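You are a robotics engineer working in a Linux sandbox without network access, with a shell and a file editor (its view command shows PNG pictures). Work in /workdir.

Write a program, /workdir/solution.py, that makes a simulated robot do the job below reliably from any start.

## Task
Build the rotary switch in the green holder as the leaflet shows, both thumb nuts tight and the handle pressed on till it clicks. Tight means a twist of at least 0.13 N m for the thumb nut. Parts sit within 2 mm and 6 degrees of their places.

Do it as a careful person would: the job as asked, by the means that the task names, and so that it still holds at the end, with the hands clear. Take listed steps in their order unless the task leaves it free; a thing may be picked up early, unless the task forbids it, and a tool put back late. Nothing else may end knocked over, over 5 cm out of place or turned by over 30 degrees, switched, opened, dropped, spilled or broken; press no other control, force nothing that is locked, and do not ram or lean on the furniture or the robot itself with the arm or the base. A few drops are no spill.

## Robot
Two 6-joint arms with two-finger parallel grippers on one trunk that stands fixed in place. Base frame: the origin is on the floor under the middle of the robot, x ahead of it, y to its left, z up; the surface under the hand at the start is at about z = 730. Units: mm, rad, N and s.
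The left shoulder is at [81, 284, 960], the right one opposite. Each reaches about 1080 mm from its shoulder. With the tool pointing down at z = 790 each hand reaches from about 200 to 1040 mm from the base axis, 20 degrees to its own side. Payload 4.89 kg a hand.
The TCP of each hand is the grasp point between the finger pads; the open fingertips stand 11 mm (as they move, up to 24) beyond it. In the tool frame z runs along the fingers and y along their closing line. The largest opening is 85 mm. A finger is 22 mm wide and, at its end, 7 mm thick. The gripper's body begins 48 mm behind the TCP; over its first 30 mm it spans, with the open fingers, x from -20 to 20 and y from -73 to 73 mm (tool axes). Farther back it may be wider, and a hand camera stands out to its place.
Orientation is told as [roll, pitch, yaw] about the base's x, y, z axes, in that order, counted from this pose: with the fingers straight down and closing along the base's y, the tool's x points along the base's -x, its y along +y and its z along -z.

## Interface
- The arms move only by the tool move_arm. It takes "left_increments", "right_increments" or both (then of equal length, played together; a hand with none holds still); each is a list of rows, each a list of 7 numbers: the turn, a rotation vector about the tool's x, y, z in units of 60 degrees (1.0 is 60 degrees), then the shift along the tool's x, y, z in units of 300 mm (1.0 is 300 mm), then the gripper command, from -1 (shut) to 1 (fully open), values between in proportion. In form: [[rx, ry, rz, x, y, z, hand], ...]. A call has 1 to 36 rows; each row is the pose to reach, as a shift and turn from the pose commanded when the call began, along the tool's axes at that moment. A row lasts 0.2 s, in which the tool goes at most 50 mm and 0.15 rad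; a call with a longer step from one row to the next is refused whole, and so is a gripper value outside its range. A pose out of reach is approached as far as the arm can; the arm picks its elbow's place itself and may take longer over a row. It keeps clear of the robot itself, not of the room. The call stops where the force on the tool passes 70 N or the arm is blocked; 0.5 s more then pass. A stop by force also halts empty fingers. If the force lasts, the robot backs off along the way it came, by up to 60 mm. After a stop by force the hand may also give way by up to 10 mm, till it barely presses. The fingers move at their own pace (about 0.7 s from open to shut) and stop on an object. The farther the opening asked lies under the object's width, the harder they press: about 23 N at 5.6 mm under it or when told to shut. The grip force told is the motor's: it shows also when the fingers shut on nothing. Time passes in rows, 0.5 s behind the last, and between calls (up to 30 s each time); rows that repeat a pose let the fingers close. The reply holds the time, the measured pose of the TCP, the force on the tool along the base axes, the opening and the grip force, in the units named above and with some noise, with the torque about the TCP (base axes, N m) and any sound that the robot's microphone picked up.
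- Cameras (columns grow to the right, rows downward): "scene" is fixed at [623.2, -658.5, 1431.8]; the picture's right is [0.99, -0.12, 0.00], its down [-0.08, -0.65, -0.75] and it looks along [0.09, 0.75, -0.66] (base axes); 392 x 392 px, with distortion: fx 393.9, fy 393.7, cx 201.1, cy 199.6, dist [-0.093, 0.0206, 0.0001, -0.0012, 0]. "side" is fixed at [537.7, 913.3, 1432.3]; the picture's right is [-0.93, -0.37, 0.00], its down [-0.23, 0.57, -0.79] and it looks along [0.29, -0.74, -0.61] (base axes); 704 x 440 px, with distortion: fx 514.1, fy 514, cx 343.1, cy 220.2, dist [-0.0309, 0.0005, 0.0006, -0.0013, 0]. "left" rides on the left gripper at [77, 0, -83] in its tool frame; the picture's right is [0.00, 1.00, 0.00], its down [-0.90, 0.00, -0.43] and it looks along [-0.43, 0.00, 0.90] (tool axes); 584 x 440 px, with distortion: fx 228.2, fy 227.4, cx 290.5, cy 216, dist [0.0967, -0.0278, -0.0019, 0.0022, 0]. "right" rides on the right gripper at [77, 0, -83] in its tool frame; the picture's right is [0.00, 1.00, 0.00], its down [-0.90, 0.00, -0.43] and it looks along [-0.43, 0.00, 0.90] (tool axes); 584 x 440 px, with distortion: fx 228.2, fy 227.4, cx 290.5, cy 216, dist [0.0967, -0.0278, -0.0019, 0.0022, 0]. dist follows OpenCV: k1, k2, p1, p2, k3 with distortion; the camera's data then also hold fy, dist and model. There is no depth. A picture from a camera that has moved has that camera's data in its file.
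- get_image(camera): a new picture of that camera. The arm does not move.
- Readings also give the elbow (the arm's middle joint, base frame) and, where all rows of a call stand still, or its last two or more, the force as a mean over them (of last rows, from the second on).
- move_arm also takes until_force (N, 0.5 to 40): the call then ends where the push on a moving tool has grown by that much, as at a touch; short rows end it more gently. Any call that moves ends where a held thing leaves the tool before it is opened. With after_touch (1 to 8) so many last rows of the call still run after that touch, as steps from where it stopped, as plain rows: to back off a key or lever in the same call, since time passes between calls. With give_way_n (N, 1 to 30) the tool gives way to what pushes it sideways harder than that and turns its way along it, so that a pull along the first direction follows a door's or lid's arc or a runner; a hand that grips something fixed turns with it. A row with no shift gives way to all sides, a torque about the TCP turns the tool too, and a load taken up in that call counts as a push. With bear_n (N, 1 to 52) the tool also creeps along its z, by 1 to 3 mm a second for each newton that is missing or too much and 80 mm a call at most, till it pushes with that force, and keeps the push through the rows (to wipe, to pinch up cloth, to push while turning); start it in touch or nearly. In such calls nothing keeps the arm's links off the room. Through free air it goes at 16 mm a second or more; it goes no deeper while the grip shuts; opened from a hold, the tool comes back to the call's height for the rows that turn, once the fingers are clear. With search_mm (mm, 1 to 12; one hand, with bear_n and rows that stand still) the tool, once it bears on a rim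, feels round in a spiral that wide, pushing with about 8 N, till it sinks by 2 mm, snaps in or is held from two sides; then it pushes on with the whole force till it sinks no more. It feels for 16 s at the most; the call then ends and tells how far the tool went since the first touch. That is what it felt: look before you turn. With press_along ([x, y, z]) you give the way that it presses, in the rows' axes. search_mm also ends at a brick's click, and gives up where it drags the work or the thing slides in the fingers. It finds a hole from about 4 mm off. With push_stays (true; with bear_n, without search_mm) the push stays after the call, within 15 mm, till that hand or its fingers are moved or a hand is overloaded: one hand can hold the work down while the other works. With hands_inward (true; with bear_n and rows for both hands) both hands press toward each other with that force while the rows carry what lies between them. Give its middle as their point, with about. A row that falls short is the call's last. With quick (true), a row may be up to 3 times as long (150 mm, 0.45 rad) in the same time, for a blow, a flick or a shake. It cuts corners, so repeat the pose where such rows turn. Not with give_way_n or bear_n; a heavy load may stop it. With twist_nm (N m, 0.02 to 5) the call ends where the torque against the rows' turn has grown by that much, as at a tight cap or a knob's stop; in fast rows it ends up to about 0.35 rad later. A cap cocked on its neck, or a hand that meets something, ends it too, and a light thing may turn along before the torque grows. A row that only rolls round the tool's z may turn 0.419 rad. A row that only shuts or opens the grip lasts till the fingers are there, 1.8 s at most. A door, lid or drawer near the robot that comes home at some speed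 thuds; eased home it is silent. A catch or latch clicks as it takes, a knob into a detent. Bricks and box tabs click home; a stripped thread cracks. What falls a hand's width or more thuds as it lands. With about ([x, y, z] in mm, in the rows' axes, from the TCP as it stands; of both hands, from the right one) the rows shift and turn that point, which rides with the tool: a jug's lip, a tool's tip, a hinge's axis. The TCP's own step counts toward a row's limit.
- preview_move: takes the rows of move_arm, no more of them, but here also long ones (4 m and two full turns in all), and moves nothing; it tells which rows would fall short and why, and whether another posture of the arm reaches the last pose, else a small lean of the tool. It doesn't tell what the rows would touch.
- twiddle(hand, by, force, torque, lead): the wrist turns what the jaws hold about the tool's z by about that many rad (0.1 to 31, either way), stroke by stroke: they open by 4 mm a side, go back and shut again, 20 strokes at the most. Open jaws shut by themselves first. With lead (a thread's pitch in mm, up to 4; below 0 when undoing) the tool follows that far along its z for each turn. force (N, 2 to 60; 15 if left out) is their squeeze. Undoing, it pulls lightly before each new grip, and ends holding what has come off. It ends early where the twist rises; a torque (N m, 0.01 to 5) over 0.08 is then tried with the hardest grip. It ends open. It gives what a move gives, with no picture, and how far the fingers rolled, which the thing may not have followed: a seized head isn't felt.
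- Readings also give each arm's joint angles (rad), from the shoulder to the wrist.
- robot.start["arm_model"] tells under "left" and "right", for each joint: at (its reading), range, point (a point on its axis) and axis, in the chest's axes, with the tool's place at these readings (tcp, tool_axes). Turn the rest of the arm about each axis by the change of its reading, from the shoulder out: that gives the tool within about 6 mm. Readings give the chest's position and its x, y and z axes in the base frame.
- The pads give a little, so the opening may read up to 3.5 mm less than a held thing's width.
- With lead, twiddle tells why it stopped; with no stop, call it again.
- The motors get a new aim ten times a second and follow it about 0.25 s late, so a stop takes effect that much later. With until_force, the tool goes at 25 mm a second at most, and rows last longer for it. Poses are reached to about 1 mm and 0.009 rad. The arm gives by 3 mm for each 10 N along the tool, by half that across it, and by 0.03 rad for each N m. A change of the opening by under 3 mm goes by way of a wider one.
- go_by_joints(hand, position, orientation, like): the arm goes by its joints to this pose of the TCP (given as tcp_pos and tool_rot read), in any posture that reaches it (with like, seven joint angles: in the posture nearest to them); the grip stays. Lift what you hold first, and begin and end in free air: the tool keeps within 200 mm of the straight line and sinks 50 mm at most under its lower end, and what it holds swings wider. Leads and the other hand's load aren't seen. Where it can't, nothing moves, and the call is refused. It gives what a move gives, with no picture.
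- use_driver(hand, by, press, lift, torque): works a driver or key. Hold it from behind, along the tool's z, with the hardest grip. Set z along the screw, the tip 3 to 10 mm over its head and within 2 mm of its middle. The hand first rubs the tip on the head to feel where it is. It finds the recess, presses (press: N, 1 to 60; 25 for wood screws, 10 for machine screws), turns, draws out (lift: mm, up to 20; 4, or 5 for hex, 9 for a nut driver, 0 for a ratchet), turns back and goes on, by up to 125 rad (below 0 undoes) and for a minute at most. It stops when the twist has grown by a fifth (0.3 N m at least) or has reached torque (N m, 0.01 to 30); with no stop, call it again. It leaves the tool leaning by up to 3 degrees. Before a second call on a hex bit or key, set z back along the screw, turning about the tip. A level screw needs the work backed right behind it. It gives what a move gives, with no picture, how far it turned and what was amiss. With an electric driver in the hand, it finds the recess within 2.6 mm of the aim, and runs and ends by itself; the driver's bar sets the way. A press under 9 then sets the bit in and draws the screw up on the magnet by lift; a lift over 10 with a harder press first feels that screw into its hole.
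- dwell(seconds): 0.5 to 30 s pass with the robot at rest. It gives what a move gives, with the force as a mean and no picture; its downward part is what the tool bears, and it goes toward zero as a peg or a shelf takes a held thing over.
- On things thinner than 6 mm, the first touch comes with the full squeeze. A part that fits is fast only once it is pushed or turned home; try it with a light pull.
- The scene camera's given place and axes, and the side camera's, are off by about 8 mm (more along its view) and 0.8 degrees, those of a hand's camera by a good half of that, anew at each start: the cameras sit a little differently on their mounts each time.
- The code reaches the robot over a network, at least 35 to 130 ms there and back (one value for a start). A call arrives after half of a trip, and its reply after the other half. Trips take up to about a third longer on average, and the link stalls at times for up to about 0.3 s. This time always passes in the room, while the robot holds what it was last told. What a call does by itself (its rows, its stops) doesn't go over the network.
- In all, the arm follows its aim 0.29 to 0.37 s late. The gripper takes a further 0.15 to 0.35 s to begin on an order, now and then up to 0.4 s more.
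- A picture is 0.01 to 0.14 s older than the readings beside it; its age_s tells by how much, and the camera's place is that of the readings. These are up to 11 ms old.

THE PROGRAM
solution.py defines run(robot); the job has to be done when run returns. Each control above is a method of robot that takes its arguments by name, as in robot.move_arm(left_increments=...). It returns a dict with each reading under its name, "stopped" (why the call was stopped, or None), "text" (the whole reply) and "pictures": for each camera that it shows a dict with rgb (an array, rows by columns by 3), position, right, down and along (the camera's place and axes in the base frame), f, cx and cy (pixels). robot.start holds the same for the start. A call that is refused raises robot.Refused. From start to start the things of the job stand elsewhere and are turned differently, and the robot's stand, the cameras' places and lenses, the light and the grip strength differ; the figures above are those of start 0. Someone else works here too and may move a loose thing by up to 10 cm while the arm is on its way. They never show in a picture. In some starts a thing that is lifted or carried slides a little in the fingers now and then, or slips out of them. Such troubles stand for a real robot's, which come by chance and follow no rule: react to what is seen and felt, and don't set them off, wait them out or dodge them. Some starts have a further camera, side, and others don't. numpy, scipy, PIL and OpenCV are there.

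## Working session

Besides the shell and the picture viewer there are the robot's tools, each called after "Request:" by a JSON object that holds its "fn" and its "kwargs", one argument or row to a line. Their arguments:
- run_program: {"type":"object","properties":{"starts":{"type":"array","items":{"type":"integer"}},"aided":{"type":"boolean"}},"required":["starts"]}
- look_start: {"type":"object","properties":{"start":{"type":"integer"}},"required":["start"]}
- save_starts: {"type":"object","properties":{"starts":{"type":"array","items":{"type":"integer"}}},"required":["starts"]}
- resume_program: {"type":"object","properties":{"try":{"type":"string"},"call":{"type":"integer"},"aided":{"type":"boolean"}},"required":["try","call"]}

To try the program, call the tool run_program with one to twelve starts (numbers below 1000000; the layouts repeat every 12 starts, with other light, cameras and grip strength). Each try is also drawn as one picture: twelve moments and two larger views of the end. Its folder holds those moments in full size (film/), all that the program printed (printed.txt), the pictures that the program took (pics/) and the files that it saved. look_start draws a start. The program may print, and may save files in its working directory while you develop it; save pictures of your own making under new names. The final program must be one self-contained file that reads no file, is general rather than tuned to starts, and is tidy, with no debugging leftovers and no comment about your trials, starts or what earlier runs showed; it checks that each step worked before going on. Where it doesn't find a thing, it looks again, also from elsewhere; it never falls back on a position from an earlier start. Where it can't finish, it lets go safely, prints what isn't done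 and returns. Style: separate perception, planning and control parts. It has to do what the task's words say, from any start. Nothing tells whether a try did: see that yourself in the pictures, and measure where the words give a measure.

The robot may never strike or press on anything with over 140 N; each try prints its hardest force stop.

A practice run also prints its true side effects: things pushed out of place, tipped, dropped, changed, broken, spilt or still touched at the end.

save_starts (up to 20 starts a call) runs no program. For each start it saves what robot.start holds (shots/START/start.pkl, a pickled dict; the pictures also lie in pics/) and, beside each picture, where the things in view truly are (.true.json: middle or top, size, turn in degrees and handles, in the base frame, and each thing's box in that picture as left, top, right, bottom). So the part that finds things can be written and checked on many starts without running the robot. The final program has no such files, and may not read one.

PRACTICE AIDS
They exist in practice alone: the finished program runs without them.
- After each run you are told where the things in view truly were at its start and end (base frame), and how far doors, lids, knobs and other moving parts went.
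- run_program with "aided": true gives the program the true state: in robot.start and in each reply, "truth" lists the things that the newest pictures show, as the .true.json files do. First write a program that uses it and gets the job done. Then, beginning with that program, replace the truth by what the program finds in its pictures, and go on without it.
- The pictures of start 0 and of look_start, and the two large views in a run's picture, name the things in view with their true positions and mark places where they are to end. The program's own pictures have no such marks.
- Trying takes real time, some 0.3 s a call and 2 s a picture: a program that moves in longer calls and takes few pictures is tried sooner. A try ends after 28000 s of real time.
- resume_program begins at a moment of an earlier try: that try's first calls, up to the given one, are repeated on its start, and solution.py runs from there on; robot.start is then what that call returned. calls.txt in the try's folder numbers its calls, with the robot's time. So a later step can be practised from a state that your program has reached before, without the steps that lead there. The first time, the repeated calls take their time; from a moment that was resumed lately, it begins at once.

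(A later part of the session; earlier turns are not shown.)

```bash
kill -- -3235 2>/dev/null; sleep 1; ps aux | grep python | head; cd /workdir; wc -l src/*.py; cat /tmp/o1 /tmp/o2 | head -50
```

```text
agent     3241 98.7  0.0      0     0 ?        Z    19:43  10:02 [python3.13] <defunct>
agent     3242 98.4  0.0      0     0 ?        Z    19:43  10:00 [python3.13] <defunct>
agent     3262  0.0  0.0   4320  2644 ?        S    19:53   0:00 grep python
   13 src/a_head.py
  140 src/b_geometry.py
  303 src/c_kit.py
  391 src/d_perception.py
   91 src/e_bench.py
  229 src/f_planning.py
  102 src/g_control.py
 1269 total
```

```bash
cd /workdir; cat src/a_head.py src/b_geometry.py src/c_kit.py
```

```text
"""Builds the rotary switch in the green holder, step by step as the leaflet shows.

Sections: geometry, the kit (shapes and steps), perception, planning, control, the job.
Lengths are in mm, angles in rad, forces in N; poses are in the base frame unless named otherwise.
"""
from dataclasses import dataclass, field
from functools import lru_cache
from itertools import product

import cv2
import numpy as np
from scipy.spatial.transform import Rotation


# ======================================================================================
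# Geometry
# ======================================================================================

UP = np.array([0.0, 0.0, 1.0])
FINGERS_DOWN = np.diag([-1.0, 1.0, -1.0])
QUARTER = np.pi / 2


def turn(vector):
    """Rotation matrix of a rotation vector."""
    return cv2.Rodrigues(np.asarray(vector, float))[0]


def turn_vector(matrix):
    return Rotation.from_matrix(matrix).as_rotvec()


def about_z(angle):
    c, s = np.cos(angle), np.sin(angle)
    return np.array([[c, -s, 0.0], [s, c, 0.0], [0.0, 0.0, 1.0]])


def wrap(angle, period=2 * np.pi):
    return (angle + period / 2) % period - period / 2


def norm(vectors):
    return np.linalg.norm(vectors, axis=-1)


def unit(vectors):
    return vectors / np.maximum(norm(vectors), 1e-9)[..., None]


class Pose:
    """A rigid placement: position p and axes R (as columns)."""

    def __init__(self, p=(0, 0, 0), R=None):
        self.p = np.array(p, float)
        self.R = np.eye(3) if R is None else R

    @staticmethod
    def upright(x, y, z, yaw=0.0):
        return Pose((x, y, z), about_z(yaw))

    def __matmul__(self, other):
        return Pose(self.p + self.R @ other.p, self.R @ other.R)

    def inverse(self):
        return Pose(-self.R.T @ self.p, self.R.T)

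    def apply(self, points):
        return np.asarray(points) @ self.R.T + self.p

    def local(self, points):
        return (np.asarray(points) - self.p) @ self.R

    def shifted(self, by):
        return Pose(self.p + by, self.R)

    def raised(self, by):
        return self.shifted(UP * by)

    def at_height(self, z):
        return self.raised(z - self.p[2])

    @property
    def yaw(self):
        return np.arctan2(self.R[1, 0], self.R[0, 0])


def distance_between(a, b):
    """The level distance between two poses."""
    return norm((a.p - b.p)[:2])


def tool_axes(yaw, lean=(0.0, 0.0)):
    """Axes of a tool turned by yaw whose fingers then swing from straight down toward lean (x, y)."""
    return turn((lean[1], -lean[0], 0.0)) @ about_z(yaw) @ FINGERS_DOWN


def yaw_and_lean(axes):
    """The inverse of tool_axes."""
    lean = unit(axes[:2, 2]) * np.arccos(np.clip(-axes[2, 2], -1, 1))
    flat = turn((-lean[1], lean[0], 0.0)) @ axes @ FINGERS_DOWN
    return np.arctan2(flat[1, 0], flat[0, 0]), lean


class Kinematics:
    """Reach and wrist range of one arm, from the arm model that the robot reports."""

    MAX_STRETCH = 0.995
    MIN_STRETCH = 0.3

    def __init__(self, model, chest):
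        points = np.array(model['point'], float)
        hinge = np.array(model['axis'][1], float)
        tcp, along = np.array(model['tcp'], float), np.array(model['tool_axes'][2], float)

        def span(a, b):
            return norm(np.cross(b - a, hinge))

        self.shoulder = points[0] + chest
        self.length = span(points[1], points[3]) + span(points[3], points[4])
        self.hand = abs((tcp - points[5]) @ along)
        wrist = tcp - self.hand * along
        self.offset = (wrist - points[0]) @ hinge
        self.knuckle = span(points[4], wrist)
        self.roll_limit = model['range'][6][1] - 0.1

    def _posture(self, pose):
        wrist = pose.p - self.hand * pose.R[:, 2] - self.shoulder
        distance = max(norm(wrist[:2]), abs(self.offset) + 1)
        heading = np.arctan2(wrist[1], wrist[0]) - np.arcsin(self.offset / distance)
        hinge = np.array([-np.sin(heading), np.cos(heading), 0.0])
        outward = unit(np.cross(pose.R[:, 2], hinge))
        stretch = norm(wrist - self.offset * hinge - self.knuckle * outward) / self.length
        roll = np.arctan2(pose.R[:, 1] @ -outward, pose.R[:, 1] @ np.cross(outward, pose.R[:, 2]))
        return heading, stretch, roll

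    def heading(self, pose):
        return self._posture(pose)[0]

    def stretch(self, pose):
        return self._posture(pose)[1]

    def roll(self, pose):
        return self._posture(pose)[2]

    def reaches(self, *poses):
        return all(self.MIN_STRETCH < stretch < self.MAX_STRETCH and abs(roll) < self.roll_limit
                   for _, stretch, roll in map(self._posture, poses))

    def unwound_yaw(self, pose):
        """The tool's yaw, counted so that going evenly between two of them keeps the wrist in range."""
        near = self.heading(pose) + self.roll(pose)
        return near + wrap(yaw_and_lean(pose.R)[0] - near)


# ======================================================================================
# The hand and the kit
# ======================================================================================

TABLE = 730.0
FULL_GAP = 85.0
CAMERA_TILT = np.arctan2(0.43, 0.9028)
CAMERA_IN_TOOL = Pose((76.9, 0.0, -82.75), np.array([[0, -np.cos(CAMERA_TILT), -np.sin(CAMERA_TILT)],
                                                     [1, 0, 0],
                                                     [0, -np.sin(CAMERA_TILT), np.cos(CAMERA_TILT)]]))


def fingertip(gap):
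    """How far the fingertips stand beyond the TCP: they swing on links as the gripper shuts."""
    return np.sqrt(57.5 ** 2 - (37 - (85.4 - gap) / 2) ** 2) - 33


FINGER_BOXES = 5


def hand_boxes(gap):
    """The hand as boxes (low corner, high corner) in the tool frame; each has a mirror image in y."""
    half, tip = gap / 2, fingertip(gap)
    return np.array([
        [(-11, half, tip - 5), (11, half + 7, tip)],
        [(-11, half, tip - 38), (11, half + 13, tip - 5)],
        [(-14, half, tip - 58), (14, half + 31, tip - 38)],
        [(-19.5, 7, -48), (19.5, half + 19, tip - 37)],
        [(-20, 0, -107), (20, 75, -48)],
        [(-58, 0, -150), (40, 40, -85)],
        [(40, 0, -130), (98, 28, -78)],
        [(-60, 0, -310), (60, 60, -150)]], float)


@dataclass(frozen=True)
class Prism:
    """An upright block or, if hollow, a recess. Its plan is a rounded rectangle or (radius None) an ellipse."""
    size: tuple
    span: tuple
    radius: float | None = 0.0
    at: tuple = (0.0, 0.0)
    hollow: bool = False
    trust: tuple = (1.0, 0.3, 0.6)      # how well its top edge, foot and flanks show in pictures

    def outline(self, spacing):
        """Points round the plan and their outward normals."""
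        half = np.array(self.size) / 2
        if self.radius is None:
            angles = np.linspace(0, 2 * np.pi, max(8, int(np.pi * half.sum() / spacing)), endpoint=False)
            circle = np.c_[np.cos(angles), np.sin(angles)]
            return circle * half + self.at, unit(circle / half)
        points, normals = [], []
        for quadrant in range(4):
            a, b = half[::-1] if quadrant % 2 else half
            straight = b - max(self.radius, 0.7)
            along = np.linspace(-straight, straight, max(2, int(2 * straight / spacing) + 1))
            count = int(self.radius * QUARTER / spacing)
            angles = (np.arange(count) + 0.5) / max(count, 1) * QUARTER
            arc = np.c_[np.cos(angles), np.sin(angles)]
            flat = about_z(quadrant * QUARTER)[:2, :2].T
            points += [np.c_[np.full(len(along), a), along] @ flat, ((a, b) + (arc - 1) * self.radius) @ flat]
            normals += [np.tile(flat[0], (len(along), 1)), arc @ flat]
        return np.concatenate(points) + self.at, np.concatenate(normals)

    def covers(self, points, margin=0.0):
        """Which points lie within the plan, grown by the margin."""
        x, y = np.abs(points[..., 0] - self.at[0]), np.abs(points[..., 1] - self.at[1])
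        a, b = self.size[0] / 2 + margin, self.size[1] / 2 + margin
        if self.radius is None:
            return (x / a) ** 2 + (y / b) ** 2 <= 1
        r = self.radius
        return np.maximum(x - a + r, 0) ** 2 + np.maximum(y - b + r, 0) ** 2 <= r * r


def recess(size, span, radius=0.0, at=(0.0, 0.0), floor=0.0, rim=1.0):
    return Prism(size, span, radius, at, True, (rim, floor, 0.0))


def mark(size, z, radius=0.0, at=(0.0, 0.0), trust=1.0):
    """Something flat on a face, which shows by its outline only."""
    return Prism(size, (z - 0.01, z), radius, at, True, (trust, 0.0, 0.0))


class Shape:
    """A thing as prisms in its own frame, whose origin is the middle of its underside."""

    def __init__(self, name, colour, prisms, symmetry=np.pi):
        self.name, self.colour, self.prisms, self.symmetry = name, colour, prisms, symmetry
        self.blocks = [p for p in prisms if not p.hollow]
        self.height = max(p.span[1] for p in self.blocks)
        self.radius = max(norm(p.outline(1.0)[0]).max() for p in self.blocks)
        self.spacing = float(np.clip(self.radius / 16, 0.9, 3.0))
        rims = [(p, *p.outline(self.spacing), z, trust) for p in prisms
                for z, trust in zip(p.span[::-1], p.trust) if trust]
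        self.rim_points = np.concatenate([np.c_[xy, np.full(len(xy), z)] for _, xy, _, z, _ in rims])
        self.rim_tangents = np.concatenate([np.c_[-n[:, 1], n[:, 0], np.zeros(len(n))] for _, _, n, _, _ in rims])
        self.rim_trust = np.concatenate([np.full(len(xy), trust) for _, xy, _, _, trust in rims])
        self.flanks = [(p, p.outline(0.4)[0]) for p in self.blocks if p.trust[2]]
        self.skin = self._skin()
        self.box = np.array([self.skin.min(0), self.skin.max(0)])
        self.face = self._face()

    def _skin(self):
        """Points over the outside, for keeping clear of it."""
        rings = []
        for block in self.blocks:
            outline = block.outline(3.0)[0]
            for z in np.linspace(*block.span, 2 + int(np.diff(block.span)[0] / 8)):
                rings.append(np.c_[outline, np.full(len(outline), z)])
            top = self._grid(block, 8.0)
            rings.append(top[block.covers(top)])
        return np.concatenate(rings)

    def _face(self):
        """Points on the first block's top, away from edges, where its colour shows."""
        block = self.prisms[0]
        top = self._grid(block, self.spacing * 1.3)
        keep = block.covers(top, -1.0)
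        for other in self.prisms[1:]:
            if other.span[1] >= block.span[1] > other.span[0] - 0.1 and other.span[1] - other.span[0] > 0.1:
                keep &= ~other.covers(top, 1.0)
        return top[keep]

    @staticmethod
    def _grid(block, step):
        x, y = (np.arange(-int(s / 2 / step), int(s / 2 / step) + 1) * step + c for s, c in zip(block.size, block.at))
        return np.array([(a, b, block.span[1]) for a, b in product(x, y)])

    def solid(self, points, margin=0.0):
        inside = np.zeros(points.shape[:-1], bool)
        for prism in self.prisms:
            grow = -margin if prism.hollow else margin
            within = (points[..., 2] > prism.span[0]) & (points[..., 2] < prism.span[1]) & prism.covers(points, grow)
            inside = inside & ~within if prism.hollow else inside | within
        return inside

    def hides(self, points, eye, margin=-0.15):
        """Which points this shape hides from the eye; all in its own frame."""
        levels = np.unique([z + d for p in self.prisms for z in p.span for d in (-0.05, 0.4)]
                           + list(np.arange(2.0, self.height, 4.0)))
        rise = np.maximum(eye[2] - points[:, 2], 1e-3)
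        share = (levels[levels < min(self.height, eye[2])] - points[:, 2:]) / rise[:, None]
        on_ray = points[:, None] + share[..., None] * (eye - points)[:, None]
        return (self.solid(on_ray, margin) & (share * rise[:, None] > 0.1)).any(1)

    def edges(self, eye):
        """Points on the edges that show from the eye, their tangents and how far each is trusted."""
        points, tangents, trust = [self.rim_points], [self.rim_tangents], [self.rim_trust]
        for block, outline in self.flanks:
            to_middle, to_outline = np.array(block.at) - eye[:2], outline - eye[:2]
            if block.covers(eye, 2.0):
                continue
            bearing = np.arctan2(to_outline @ (-to_middle[1], to_middle[0]), to_outline @ to_middle)
            z = np.arange(block.span[0] + 1.5, block.span[1] - 1, self.spacing * 1.5)
            for index in (bearing.argmin(), bearing.argmax()):
                points.append(np.c_[np.tile(outline[index], (len(z), 1)), z])
                tangents.append(np.tile(UP, (len(z), 1)))
                trust.append(np.full(len(z), block.trust[2]))
        points, tangents, trust = map(np.concatenate, (points, tangents, trust))
        seen = ~self.hides(points, eye)
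        return points[seen], tangents[seen], trust[seen]


@dataclass(eq=False)
class Thing:
    """A shape at a pose, with how strongly the pictures speak for it."""
    shape: Shape
    pose: Pose
    score: float = 1.0

    @property
    def skin(self):
        return self.pose.apply(self.shape.skin)

    def hides(self, points, eye, margin):
        return self.shape.hides(self.pose.local(points), self.pose.local(eye), margin)

    def covers(self, points, margin=0.0):
        """Which points lie within its plan."""
        return np.any([block.covers(self.pose.local(points), margin) for block in self.shape.blocks], 0)


ROD_OFFSET = 31.0
BRIDGE_OFFSET = 19.0
SIDES = (-1, 1)


def rod_holes(height):
    return [recess((6.1, 6.1), (0, height), None, (s * ROD_OFFSET, 0)) for s in SIDES]


def cam(name, colour, size):
    return Shape(name, colour, [Prism(size, (0, 10.8), None), recess((10.6, 7.6), (0, 10.8))])


def screws(at, z):
    return [mark((6.4, 6.4), z + 0.8, None, (x * at[0], y * at[1]), 0.4) for x in SIDES for y in SIDES]


LEAFLET = Shape('leaflet', 'ivory', [Prism((297, 420), (0, 1), at=(148.5, 0), trust=(1, 0, 0))])
LEAFLET_AXES = turn((0, -np.pi / 3, 0))
HOLDER = Shape('holder', 'green', [Prism((124.5, 99.8), (0, 17.8), 5, trust=(1, 0.1, 0.3)),
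                                   recess((77, 57), (10, 17.8), floor=0.3), *screws((54.5, 43), 17.8)])
STAND = Shape('spindle stand', 'green', [Prism((55, 45), (0, 21.8), 5), *screws((19.5, 15.5), 21.8)])
SPINDLE = Shape('spindle', 'steel', [Prism((10, 7), (0, 87.5), trust=(0.5, 0.0, 1.0))])
REAR_PLATE = Shape('rear plate', 'black', [
    Prism((76, 56), (0, 17.8), 4), recess((10.6, 7.5), (8, 17.8)),
    *[Prism((4.6, 4.6), (17.8, 80.5), None, (s * ROD_OFFSET, 0), trust=(0.2, 0, 0.7)) for s in SIDES]])
DECK = Shape('deck', 'ivory', [
    Prism((75.8, 56), (0, 14.9), 3.6), *rod_holes(14.9),
    *[recess((17, 10), (10.5, 14.9), at=(0, s * BRIDGE_OFFSET)) for s in SIDES],
    recess((26, 24.2), (10.5, 14.9), 4), recess((14.8, 12), (0, 10.5), 2)])
FRONT_PLATE = Shape('front plate', 'black', [
    Prism((76, 55.8), (0, 10.9), 4), *rod_holes(10.9),
    Prism((19.6, 16.8), (10.9, 17), trust=(0.7, 0.2, 0.3)), recess((14, 11), (0, 17), 2)])
MARKING_PLATE = Shape('marking plate', 'yellow', [Prism((40, 52), (0, 7.8), 4), recess((21, 18), (0, 7.8))])
RED_CAM = cam('red cam', 'red', (23.8, 17))
YELLOW_CAM = cam('yellow cam', 'yellow', (19, 21.8))
BLUE_CAM = cam('blue cam', 'blue', (21.8, 20))
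BRIDGE = Shape('bridge', 'contact', [Prism((15.7, 9), (0, 10.6), 1), mark((13.4, 4.6), 11.3, trust=0.8),
                                     *[mark((3.6, 3.6), 11.6, None, (s * 4.8, 0), 0.3) for s in SIDES]])
NUT = Shape('thumb nut', 'brass', [Prism((17.2, 17.2), (3, 12), None), mark((5, 5), 12.7, None)], 0)
HANDLE = Shape('handle', 'red', [Prism((37, 11.2), (9.3, 25), 3.5, trust=(1, 0.2, 0.6)),
                                 Prism((25.7, 25.7), (0, 9.3), None, trust=(0.6, 0.3, 0.6))])

SPINDLE_IN_STAND = Pose((0, 0, 4))


@dataclass(frozen=True)
class Grip:
    """How the fingers take a part."""
    along: str              # the part's axis along which they close
    width: float
    tip: float              # height of the fingertips over its underside
    offset: float = 0.0     # of the fingers from its middle, across the closing line

    def hold(self, pitch=0.0):
        """The tool's pose in the part's frame, with the fingers pitched about the closing line."""
        yaw = QUARTER if self.along == 'x' else 0.0
        across = about_z(yaw)[:, 0]
        axes = tool_axes(yaw, across[:2] * pitch)
        tips = across * (self.offset + 10 * np.sin(pitch)) + UP * (self.tip + 11 * abs(np.sin(pitch)))
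        return Pose(tips - axes[:, 2] * fingertip(self.width), axes)


FITTING_GRIPS = {       # these leave the fingers room where the part goes
    REAR_PLATE: [Grip('y', 56, 9.5)],
    SPINDLE: [Grip('x', 10, 66)],
    DECK: [Grip('y', 56, 8.5)],
    RED_CAM: [Grip('y', 17, 5.5)],
    YELLOW_CAM: [Grip('x', 19, 5.5), Grip('y', 21.8, 5.5)],
    BLUE_CAM: [Grip('y', 20, 5.5)],
    BRIDGE: [Grip('x', 16, 5.5, -6.5), Grip('x', 16, 5.5, 6.5)],
    FRONT_PLATE: [Grip('y', 56, 3)],
    NUT: [Grip('y', 17.2, 1.8)],
    MARKING_PLATE: [Grip('y', 52, 2)],
    HANDLE: [Grip('y', 11.2, 11.5)]}


def shifting_grips(shape):
    """Grips that will do for moving a part to another place on the table."""
    if shape in (SPINDLE, NUT, HANDLE):
        return FITTING_GRIPS[shape]
    block = shape.blocks[0]
    tip = max(2.0, block.span[1] - 9)
    return [Grip('y', block.size[1], tip), Grip('x', block.size[0], tip)]


@dataclass(frozen=True)
class Step:
    """One part of the leaflet. Its seat is in the holder's frame, whose x runs along the line of the rods."""
    name: str
    shape: Shape
    seat: Pose
    entry: float        # the height of its underside at which it first meets the others

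    @property
    def waiting_height(self):
        """Where it is held for a last look before it goes down."""
        return (self.entry if self.shape in (REAR_PLATE, SPINDLE) else SPINDLE_TOP) + 9


SPINDLE_TOP = 103.0
ROD_TOP = 91.0
PLATE_TOP = 84.0


def leaflet_steps():
    def step(name, shape, entry, x=0.0, y=0.0, z=0.0, yaw=0.0):
        return Step(name, shape, Pose.upright(x, y, z, yaw), entry)

    steps = [step('rear plate', REAR_PLATE, HOLDER.height, z=10), step('spindle', SPINDLE, 28, z=15)]
    for level, shape in enumerate((RED_CAM, YELLOW_CAM, BLUE_CAM)):
        z = 28 + 15 * level
        steps += [step(f'deck {level + 1}', DECK, SPINDLE_TOP, z=z), step(shape.name, shape, SPINDLE_TOP, z=z + 10.5)]
        steps += [step(f'bridge {2 * level + n + 1}', BRIDGE, z + 15, y=side * BRIDGE_OFFSET, z=z + 10.5)
                  for n, side in enumerate(SIDES)]
    steps.append(step('front plate', FRONT_PLATE, SPINDLE_TOP, z=73))
    steps += [step(f'thumb nut {n + 1}', NUT, ROD_TOP, x=side * ROD_OFFSET, z=PLATE_TOP)
              for n, side in enumerate(SIDES)]
    return steps + [step('marking plate', MARKING_PLATE, SPINDLE_TOP, z=PLATE_TOP),
                    step('handle', HANDLE, SPINDLE_TOP, z=92, yaw=QUARTER)]
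```

```bash
cd /workdir; cat src/d_perception.py
```

```text
# ======================================================================================
# Perception
# ======================================================================================

class CameraMount:
    """What is learnt about one hand camera."""

    def __init__(self):
        self.told = CAMERA_IN_TOOL      # where the pictures' data put it on the tool
        self.offset = np.zeros(3)       # by how much those data differ from the arm's readings
        self.correction = Pose()        # from its told place to its real one

    def match_readings(self, views, tools):
        """Ties the pictures' camera data to the tool poses that were read with them."""
        axes = Rotation.from_matrix([tool.R.T @ view.told.R for view, tool in zip(views, tools)]).mean()
        rows = np.concatenate([np.c_[np.eye(3), tool.R] for tool in tools])
        spans = np.concatenate([view.told.p - tool.p for view, tool in zip(views, tools)])
        solution = np.linalg.solve(rows.T @ rows + np.diag([0.02, 0.02, 5, 0, 0, 0]), rows.T @ spans)
        self.offset, self.told = solution[:3], Pose(solution[3:], axes.as_matrix())


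class View:
    """One picture with its camera. A hand camera's view also knows the hand, which hides part of it."""

    def __init__(self, picture, mount=None, gap=None):
        self.rgb = picture['rgb'].astype(np.float32)
        self.focal = np.array([picture['f'], picture.get('fy', picture['f'])])
        self.centre = np.array([picture['cx'], picture['cy']])
        self.distortion = np.array(picture.get('dist', np.zeros(5)), float)
        axes = Rotation.from_matrix(np.array([picture[k] for k in ('right', 'down', 'along')], float).T)
        self.told = Pose(picture['position'], axes.as_matrix())
        self.mount, self.gap = mount or CameraMount(), gap
        self.limit = np.array(self.rgb.shape[1::-1]) - 1
        self._directions = None

    @property
    def camera(self):
        return self.told.shifted(-self.mount.offset) @ self.mount.correction

    @property
    def tool(self):
        return self.told.shifted(-self.mount.offset) @ self.mount.told.inverse()

    def project(self, points):
        """Pixels of the points; far outside the picture for those out of view."""
        local = self.camera.local(points)
        depth = np.maximum(local[..., 2], 1e-3)
        x, y = local[..., 0] / depth, local[..., 1] / depth
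        k1, k2, p1, p2, _ = self.distortion
        r2 = x * x + y * y
        gain = 1 + r2 * (k1 + r2 * k2)
        pixels = np.stack([x * gain + 2 * p1 * x * y + p2 * (r2 + 2 * x * x),
                           y * gain + 2 * p2 * x * y + p1 * (r2 + 2 * y * y)], -1) * self.focal + self.centre
        pixels[r2 > 2.6] = -1000
        return pixels

    def slopes(self, points):
        """Pixels of the points, and how they move (2 by 3) with each point."""
        pixels = self.project(points[:, None] + np.r_[np.zeros((1, 3)), np.eye(3) * 0.1])
        return pixels[:, 0], (pixels[:, 1:] - pixels[:, :1]).transpose(0, 2, 1) / 0.1

    def shows(self, points, border=3):
        """Which points lie in the picture and are not behind the hand."""
        pixels = self.project(points)
        shown = ((pixels >= border) & (pixels <= self.limit - border)).all(-1)
        if self.gap is None:
            return shown
        eye = (self.mount.told @ self.mount.correction).p
        rays = self.tool.local(points[shown]) - eye
        rays[np.abs(rays) < 1e-6] = 1e-6
        boxes = hand_boxes(self.gap)[:FINGER_BOXES] + np.array([[-1.0], [1.0]]) * 0.8
        hidden = np.zeros(len(rays), bool)
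        for mirror in SIDES:
            flip = np.array([1, mirror, 1])
            for box in boxes:
                ends = (box[:, None] - eye * flip) / (rays * flip)
                hidden |= ends.min(0).max(1) < np.minimum(ends.max(0).min(1), 1.0)
        shown[shown] = ~hidden
        return shown

    def sample(self, pixels, interpolation=cv2.INTER_LINEAR):
        pixels = pixels.astype(np.float32)
        return cv2.remap(self.rgb, pixels[..., 0], pixels[..., 1], interpolation, borderMode=cv2.BORDER_REPLICATE)

    def from_above(self, middle, size, step):
        """The level square round middle, redrawn as seen from above: colours, points and where it is seen."""
        offsets = np.arange(-size / 2, size / 2, step)
        points = middle + np.stack([*np.meshgrid(offsets, offsets), np.zeros((len(offsets),) * 2)], -1)
        coarse = self.shows(points[::4, ::4]).astype(np.uint8)
        seen = np.kron(coarse, np.ones((4, 4), np.uint8))[:len(offsets), :len(offsets)]
        return self.sample(self.project(points)), points, cv2.erode(seen, np.ones((5, 5))) > 0

    @property
    def directions(self):
        if self._directions is None:
            self._directions = edge_directions(self.rgb)
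        return self._directions


def log_colour(rgb):
    return np.log(rgb + 25)


def edge_directions(rgb):
    """Per pixel, twice the angle of the colour gradient as a complex number, near 1 in size on clear edges."""
    smooth = cv2.GaussianBlur(log_colour(rgb), (0, 0), 0.7)
    gradient = (cv2.Scharr(smooth, -1, 1, 0) + 1j * cv2.Scharr(smooth, -1, 0, 1)) / 32
    energy = (np.abs(gradient) ** 2).sum(2)
    floor = 0.03 ** 2 + 4 * np.median(energy) + 0.5 * cv2.GaussianBlur(energy, (0, 0), 2.0)
    return ((gradient ** 2).sum(2) / (energy + floor)).astype(np.complex64)


def picture_edges(view, shape, pose, cover=()):
    """The shape's edges that the view shows: points, pixels, their slopes, unit normals and trust."""
    eye = view.camera.p
    points, tangents, trust = shape.edges(pose.local(eye))
    points, tangents = pose.apply(points), tangents @ pose.R.T
    whole = trust.sum()
    keep = view.shows(points)
    for thing in cover:
        keep[keep] = ~thing.hides(points[keep], eye, 1.0)
    pixels, slopes = view.slopes(points[keep])
    tangents = np.einsum('nij,nj->ni', slopes, tangents[keep])
    trust = trust[keep] / whole * np.clip(norm(tangents) / norm(slopes[:, 0]), 0, 1)
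    return points[keep], pixels, slopes, unit(tangents)[:, ::-1] * (1, -1), trust


def agreement(view, edges, shifts):
    """How well the picture's edges run along the given ones, for each shift of them: 0 to nearly 1."""
    _, pixels, slopes, normals, trust = edges
    moved = pixels[:, :, None].astype(np.float32) + slopes.astype(np.float32) @ shifts.T.astype(np.float32)
    column, row = (np.clip(moved[:, i] + 0.5, 0, view.limit[i]).astype(np.int32) for i in (0, 1))
    wanted = (normals[:, 0] - 1j * normals[:, 1]) ** 2 * trust
    return (wanted.astype(np.complex64) @ view.directions[row, column]).real / max(trust.sum(), 0.45)


def score_in(view, shape, pose, cover=()):
    return float(agreement(view, picture_edges(view, shape, pose, cover), np.zeros((1, 3)))[0])


def search(view, shape, guess, reach, turn_by=np.pi, cover=()):
    """Tries all level shifts and turns round the guess. Returns the best pose and its agreement."""
    step = max(0.6, 1.1 * norm(guess.p - view.camera.p) / view.focal[0])
    count = int(np.ceil(reach / step))
    shifts = np.array([(x, y, 0) for x, y in product(np.arange(-count, count + 1) * step, repeat=2)])
    turn_by = min(turn_by, shape.symmetry / 2)
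    count = int(np.ceil(turn_by * shape.radius / step / 2.2))
    best, best_score = guess, -1.0
    for angle in np.arange(-count, count + 1) * turn_by / max(count, 1):
        pose = guess @ Pose(R=about_z(angle))
        scores = agreement(view, picture_edges(view, shape, pose, cover), shifts)
        if scores.max() > best_score:
            best, best_score = pose.shifted(shifts[scores.argmax()]), scores.max()
    return best, best_score


def measure_edges(view, shape, pose, reach, cover=()):
    """Looks across each edge for its true place. Returns points, px per mm of each, misses in px, weights."""
    points, pixels, slopes, normals, trust = picture_edges(view, shape, pose, cover)
    if not len(points):
        return points, points, trust, trust
    across = np.arange(-reach - 1, reach + 1.01, 0.5)
    line = pixels[:, None] + across[:, None] * normals[:, None]
    along = (normals[:, ::-1] * (1, -1))[:, None]
    profile = sum(view.sample(line + k * along, cv2.INTER_CUBIC) for k in (-0.8, 0, 0.8)) / 3
    step, across = norm(profile[:, 2:] - profile[:, :-2]), across[2:-2]
    peak = (step[:, 1:-1] >= step[:, 2:]) & (step[:, 1:-1] > step[:, :-2])
    index = (step[:, 1:-1] * peak * np.exp(-(across / reach) ** 2)).argmax(1)
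    rows = np.arange(len(points))
    before, at, after = (step[rows, index + k] for k in range(3))
    miss = across[index] + 0.25 * np.clip((before - after) / np.minimum(before - 2 * at + after, -1e-6), -1, 1)
    contrast = np.clip(at / (5 + 0.08 * profile.mean((1, 2))), 0, 1) * peak[rows, index]
    return points, np.einsum('ni,nij->nj', normals, slopes), miss, trust * contrast ** 2


def robust_step(jacobian, miss, weight, spread, so_far, scale):
    """The change of the unknowns that explains the misses best, outliers set aside, given their spreads."""
    change = np.zeros(len(spread))
    stiffness = np.diag(np.asarray(spread, float) ** -2)
    for _ in range(5):
        pull = jacobian.T * (400 * weight / (1 + ((miss - jacobian @ change) / scale) ** 2))
        change = np.linalg.solve(pull @ jacobian + stiffness, pull @ miss - stiffness @ so_far)
    return change


def pose_jacobian(points, gains, pose):
    """How the misses change as the points shift and turn with the pose, along its own axes."""
    return np.c_[gains @ pose.R, np.cross(points - pose.p, gains) @ pose.R]


def nudged(pose, change):
    return pose @ Pose(change[:3], turn(change[3:]))


FIXED = 1e-5
ON_LEVEL = (5, 5, FIXED, FIXED, FIXED, 0.3)


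def refine(views, shape, pose, spread=ON_LEVEL, cover=(), reaches=(2.5, 2, 1.5, 1.5)):
    """Fits the shape's edges to the views. Returns the pose and its mean agreement."""
    total = np.zeros(6)
    for reach in reaches:
        points, gains, miss, weight = map(np.concatenate, zip(*(measure_edges(v, shape, pose, reach, cover)
                                                                for v in views)))
        change = robust_step(pose_jacobian(points, gains, pose), miss, weight, spread, total, reach * 0.3)
        pose, total = nudged(pose, change), total + change
    return pose, float(np.mean([score_in(view, shape, pose, cover) for view in views]))


def adjust_mount(views, pose, measure, scales):
    """Fits the camera's mount and the pose of one fixed thing together to what measure finds in the views."""
    mount = views[0].mount
    spread = (20, 20, FIXED, FIXED, FIXED, 0.3, 8, 8, 8, 0.015, 0.015, 0.015)
    total = np.r_[np.zeros(6), mount.correction.p, turn_vector(mount.correction.R)]
    for scale in scales:
        rows = []
        for view in views:
            points, gains, miss, weight = measure(view, pose, scale)
            rows.append((np.c_[pose_jacobian(points, gains, pose), -pose_jacobian(points, gains, view.camera)],
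                         miss, weight))
        change = robust_step(*map(np.concatenate, zip(*rows)), spread, total, scale * 0.3)
        pose, mount.correction = nudged(pose, change[:6]), nudged(mount.correction, change[6:])
        total += change
    return pose


def calibrate(views, shape, pose):
    """Finds the mount of the views' camera from one fixed thing seen from all round.

    Returns the thing's pose and its agreement in each view.
    """
    sightings = {}

    def against_sighting(view, where, _):
        local, wanted, normals, trust = sightings[view]
        pixels, slopes = view.slopes(where.apply(local))
        gains = np.einsum('ni,nij->nj', normals, slopes)
        return where.apply(local), gains, ((wanted - pixels) * normals).sum(1), trust

    for reach, heights in ((26, (-14, -7, 0, 7, 14)), (6, (-3, 0, 3))):
        for view in views:
            found = [search(view, shape, pose.raised(height), reach, 0.03) for height in heights]
            seen, score = refine([view], shape, max(found, key=lambda f: f[1])[0], (5, 5, 5, 0.01, 0.01, 0.1))
            points, pixels, _, normals, trust = picture_edges(view, shape, seen)
            sightings[view] = seen.local(points), pixels, normals, trust * max(score, 0.0) ** 2
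        pose = adjust_mount(views, pose, against_sighting, (40, 10, 3))
    pose = adjust_mount(views, pose, lambda view, where, reach: measure_edges(view, shape, where, reach),
                        (2.5, 2, 1.5, 1.5))
    return pose, [score_in(view, shape, pose) for view in views]


COLOUR_BOUNDS = {       # least and most of (log red/green, log green/blue, green)
    'red': ((0.25, -0.4, 0), (3.0, 0.5, 255)),
    'yellow': ((-0.15, 0.4, 50), (0.55, 3.0, 255)),
    'brass': ((-0.15, 0.25, 10), (0.7, 3.0, 255)),
    'blue': ((-2.0, -1.5, 20), (-0.08, -0.17, 255)),
    'green': ((-1.0, -0.1, 20), (0.03, 0.6, 255)),
    'contact': ((-0.15, -0.12, 40), (0.38, 0.75, 255)),
    'ivory': ((-0.18, -0.18, 70), (0.3, 0.4, 255)),
    'black': ((-0.2, -0.25, 0), (0.25, 0.3, 150)),
    'steel': ((-3.0, -3.0, 0), (3.0, 3.0, 255))}


def is_colour(rgb, name):
    logs = np.log(rgb + 8)
    values = np.stack([logs[..., 0] - logs[..., 1], logs[..., 1] - logs[..., 2], rgb[..., 1]], -1)
    low, high = COLOUR_BOUNDS[name]
    return ((values >= low) & (values <= high)).all(-1)


def has_its_colour(view, shape, pose):
    face = pose.apply(shape.face)
    face = face[view.shows(face)]
    return len(face) > 0.2 * len(shape.face) and bool(
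        is_colour(np.median(view.sample(view.project(face)[None])[0], 0), shape.colour))


def peaks(values, radius, least, count):
    """Row and column of the highest local maxima."""
    rows, columns = np.nonzero((values >= cv2.dilate(values, np.ones((2 * radius + 1,) * 2))) & (values > least))
    return [(rows[i], columns[i]) for i in np.argsort(-values[rows, columns])[:count]]


def outline_spots(view, shape, middle, size, count):
    """Rough poses within a square at which the outline of the shape's top may lie."""
    top, step = shape.prisms[0], shape.radius / 22
    colours, points, seen = view.from_above(np.array([*middle[:2], TABLE + top.span[1]]), size, step)
    directions = edge_directions(colours) * seen
    rims = [p.outline(step) for p in shape.prisms if abs(p.span[1] - top.span[1]) < 0.1]
    outline, normals = (np.concatenate(parts) @ (1, 1j) for parts in zip(*rims))
    yaws, scores = np.arange(0, np.pi, np.pi / 32), []
    for spin in np.exp(1j * yaws):
        kernel, cells = np.zeros((47, 47), np.complex64), np.round(outline * spin / step) + 23 + 23j
        np.add.at(kernel, (cells.imag.astype(int), cells.real.astype(int)), (normals * spin) ** 2 / len(outline))
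        scores.append(sum(cv2.filter2D(part(directions).copy(), -1, part(kernel).copy(),
                                       borderType=cv2.BORDER_CONSTANT) for part in (np.real, np.imag)))
    scores = np.array(scores)
    return [Pose.upright(*points[cell][:2], TABLE, yaws[scores[:, cell[0], cell[1]].argmax()])
            for cell in peaks(scores.max(0), 8, 0.17, count)]


def specks(view, middle, size):
    """Small things that stand out from the ground within a square: their places and the colours round them."""
    colours, points, seen = view.from_above(np.array([*middle[:2], TABLE + 7]), size, 1.0)
    small = cv2.resize(colours, None, fx=1 / 3, fy=1 / 3, interpolation=cv2.INTER_AREA).astype(np.uint8)
    ground = cv2.resize(cv2.medianBlur(small, 17), colours.shape[1::-1]).astype(np.float32)
    difference = log_colour(colours) - log_colour(ground)
    light = difference.mean(2, keepdims=True)
    contrast = np.hypot(light[..., 0], 2 * norm(difference - light)) * seen
    contrast = cv2.GaussianBlur(np.minimum(contrast, 0.5), (0, 0), 5)
    return [(points[r, c] - UP * 7, colours[max(r - 9, 0):r + 10, max(c - 9, 0):c + 10])
            for r, c in peaks(contrast, 7, 0.055, 60)]


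def recognise(view, shape, guess, reach, turn_by=np.pi, cover=()):
    """The shape near the guess, or None if the view shows nothing of its form and colour there."""
    pose, score = search(view, shape, guess, reach, turn_by, cover)
    if score < 0.2:
        return None
    pose, score = refine([view], shape, pose, cover=cover)
    return Thing(shape, pose, score) if score > 0.25 and has_its_colour(view, shape, pose) else None


def best_of(things):
    return max(filter(None, things), key=lambda thing: thing.score, default=None)


def without_repeats(things):
    kept = []
    for thing in sorted(things, key=lambda t: -t.score):
        if not any(other.shape is thing.shape and distance_between(other.pose, thing.pose) < 5 for other in kept):
            kept.append(thing)
    return kept


def cross_check(views, thing, known=()):
    """The thing fitted to the nearest views that show it. It scores what the two best of them give."""
    top = (thing.pose.p + UP * thing.shape.height / 2)[None]
    views = [view for view in views if view.shows(top, 8)[0]
             and not any(other.hides(top, view.camera.p, 0.0)[0] for other in known)]
    views = sorted(views, key=lambda view: norm(view.camera.p - top[0]))[:4]
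    if len(views) < 2:
        return Thing(thing.shape, thing.pose, 0.1 + thing.score / 2)
    pose, _ = refine(views, thing.shape, thing.pose, reaches=(2, 1.5))
    return Thing(thing.shape, pose, float(np.mean(sorted(score_in(v, thing.shape, pose) for v in views)[-2:])))


def find_fixture(looks, shape, size, known=()):
    """The holder or the stand, or None. Looks are pairs of a view and the middle of the square to search in it."""
    found = [recognise(view, shape, guess, 10, 0.1) for view, middle in looks
             for guess in outline_spots(view, shape, middle, size, 5)
             if not any(thing.covers(guess.p) for thing in known)]
    best = best_of(cross_check([view for view, _ in looks], thing) for thing in without_repeats(filter(None, found)))
    return best if best and best.score > 0.3 else None


def find_leaflet(views, holder):
    """The leaflet, which leans back somewhere behind the holder; None if the views do not show it."""
    shifts = np.array([(x, y, 0) for x, y in product(np.arange(-15, 15, 1.5), repeat=2)])
    found = []
    for x, y in product(range(150, 241, 30), range(-150, 151, 30)):
        guess = Pose(holder.p + (x, y, 4.5), LEAFLET_AXES)
        scores = np.mean([agreement(view, picture_edges(view, LEAFLET, guess), shifts) for view in views], 0)
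        found.append(Thing(LEAFLET, guess.shifted(shifts[scores.argmax()]), scores.max()))
    return best_of(thing for thing in found if thing.score > 0.15)


def find_parts(view, shapes, middle, size, known):
    """Sightings of the shapes on the table within a square, clear of the known things.

    Also returns the places of all small things seen there, whatever they are.
    """
    def free(point, things, margin):
        point = (point + UP * 5)[None]
        return not any((thing.covers(point, margin) | thing.hides(point, view.camera.p, margin))[0]
                       for thing in things)

    found = []
    for pattern, kinds in ((REAR_PLATE, (DECK, FRONT_PLATE, REAR_PLATE)), (MARKING_PLATE, (MARKING_PLATE,))):
        kinds = [shape for shape in kinds if shape in shapes]
        for guess in outline_spots(view, pattern, middle, size, 6) if kinds else ():
            if free(guess.p, known, 0.0):
                found += filter(None, (recognise(view, shape, guess, 7, 0.1) for shape in kinds))
    large = [*known, *(thing for thing in found if thing.score > 0.42)]
    places = [(place, colours) for place, colours in specks(view, middle, size) if free(place, large, 5.0)]
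    for place, colours in places:
        for shape in shapes:
            if shape.radius < 25 and is_colour(colours, shape.colour).mean() > 0.12:
                found += filter(None, [recognise(view, shape, Pose(place), 5 + shape.radius * 0.35)])
    return found, [place for place, _ in places]
```

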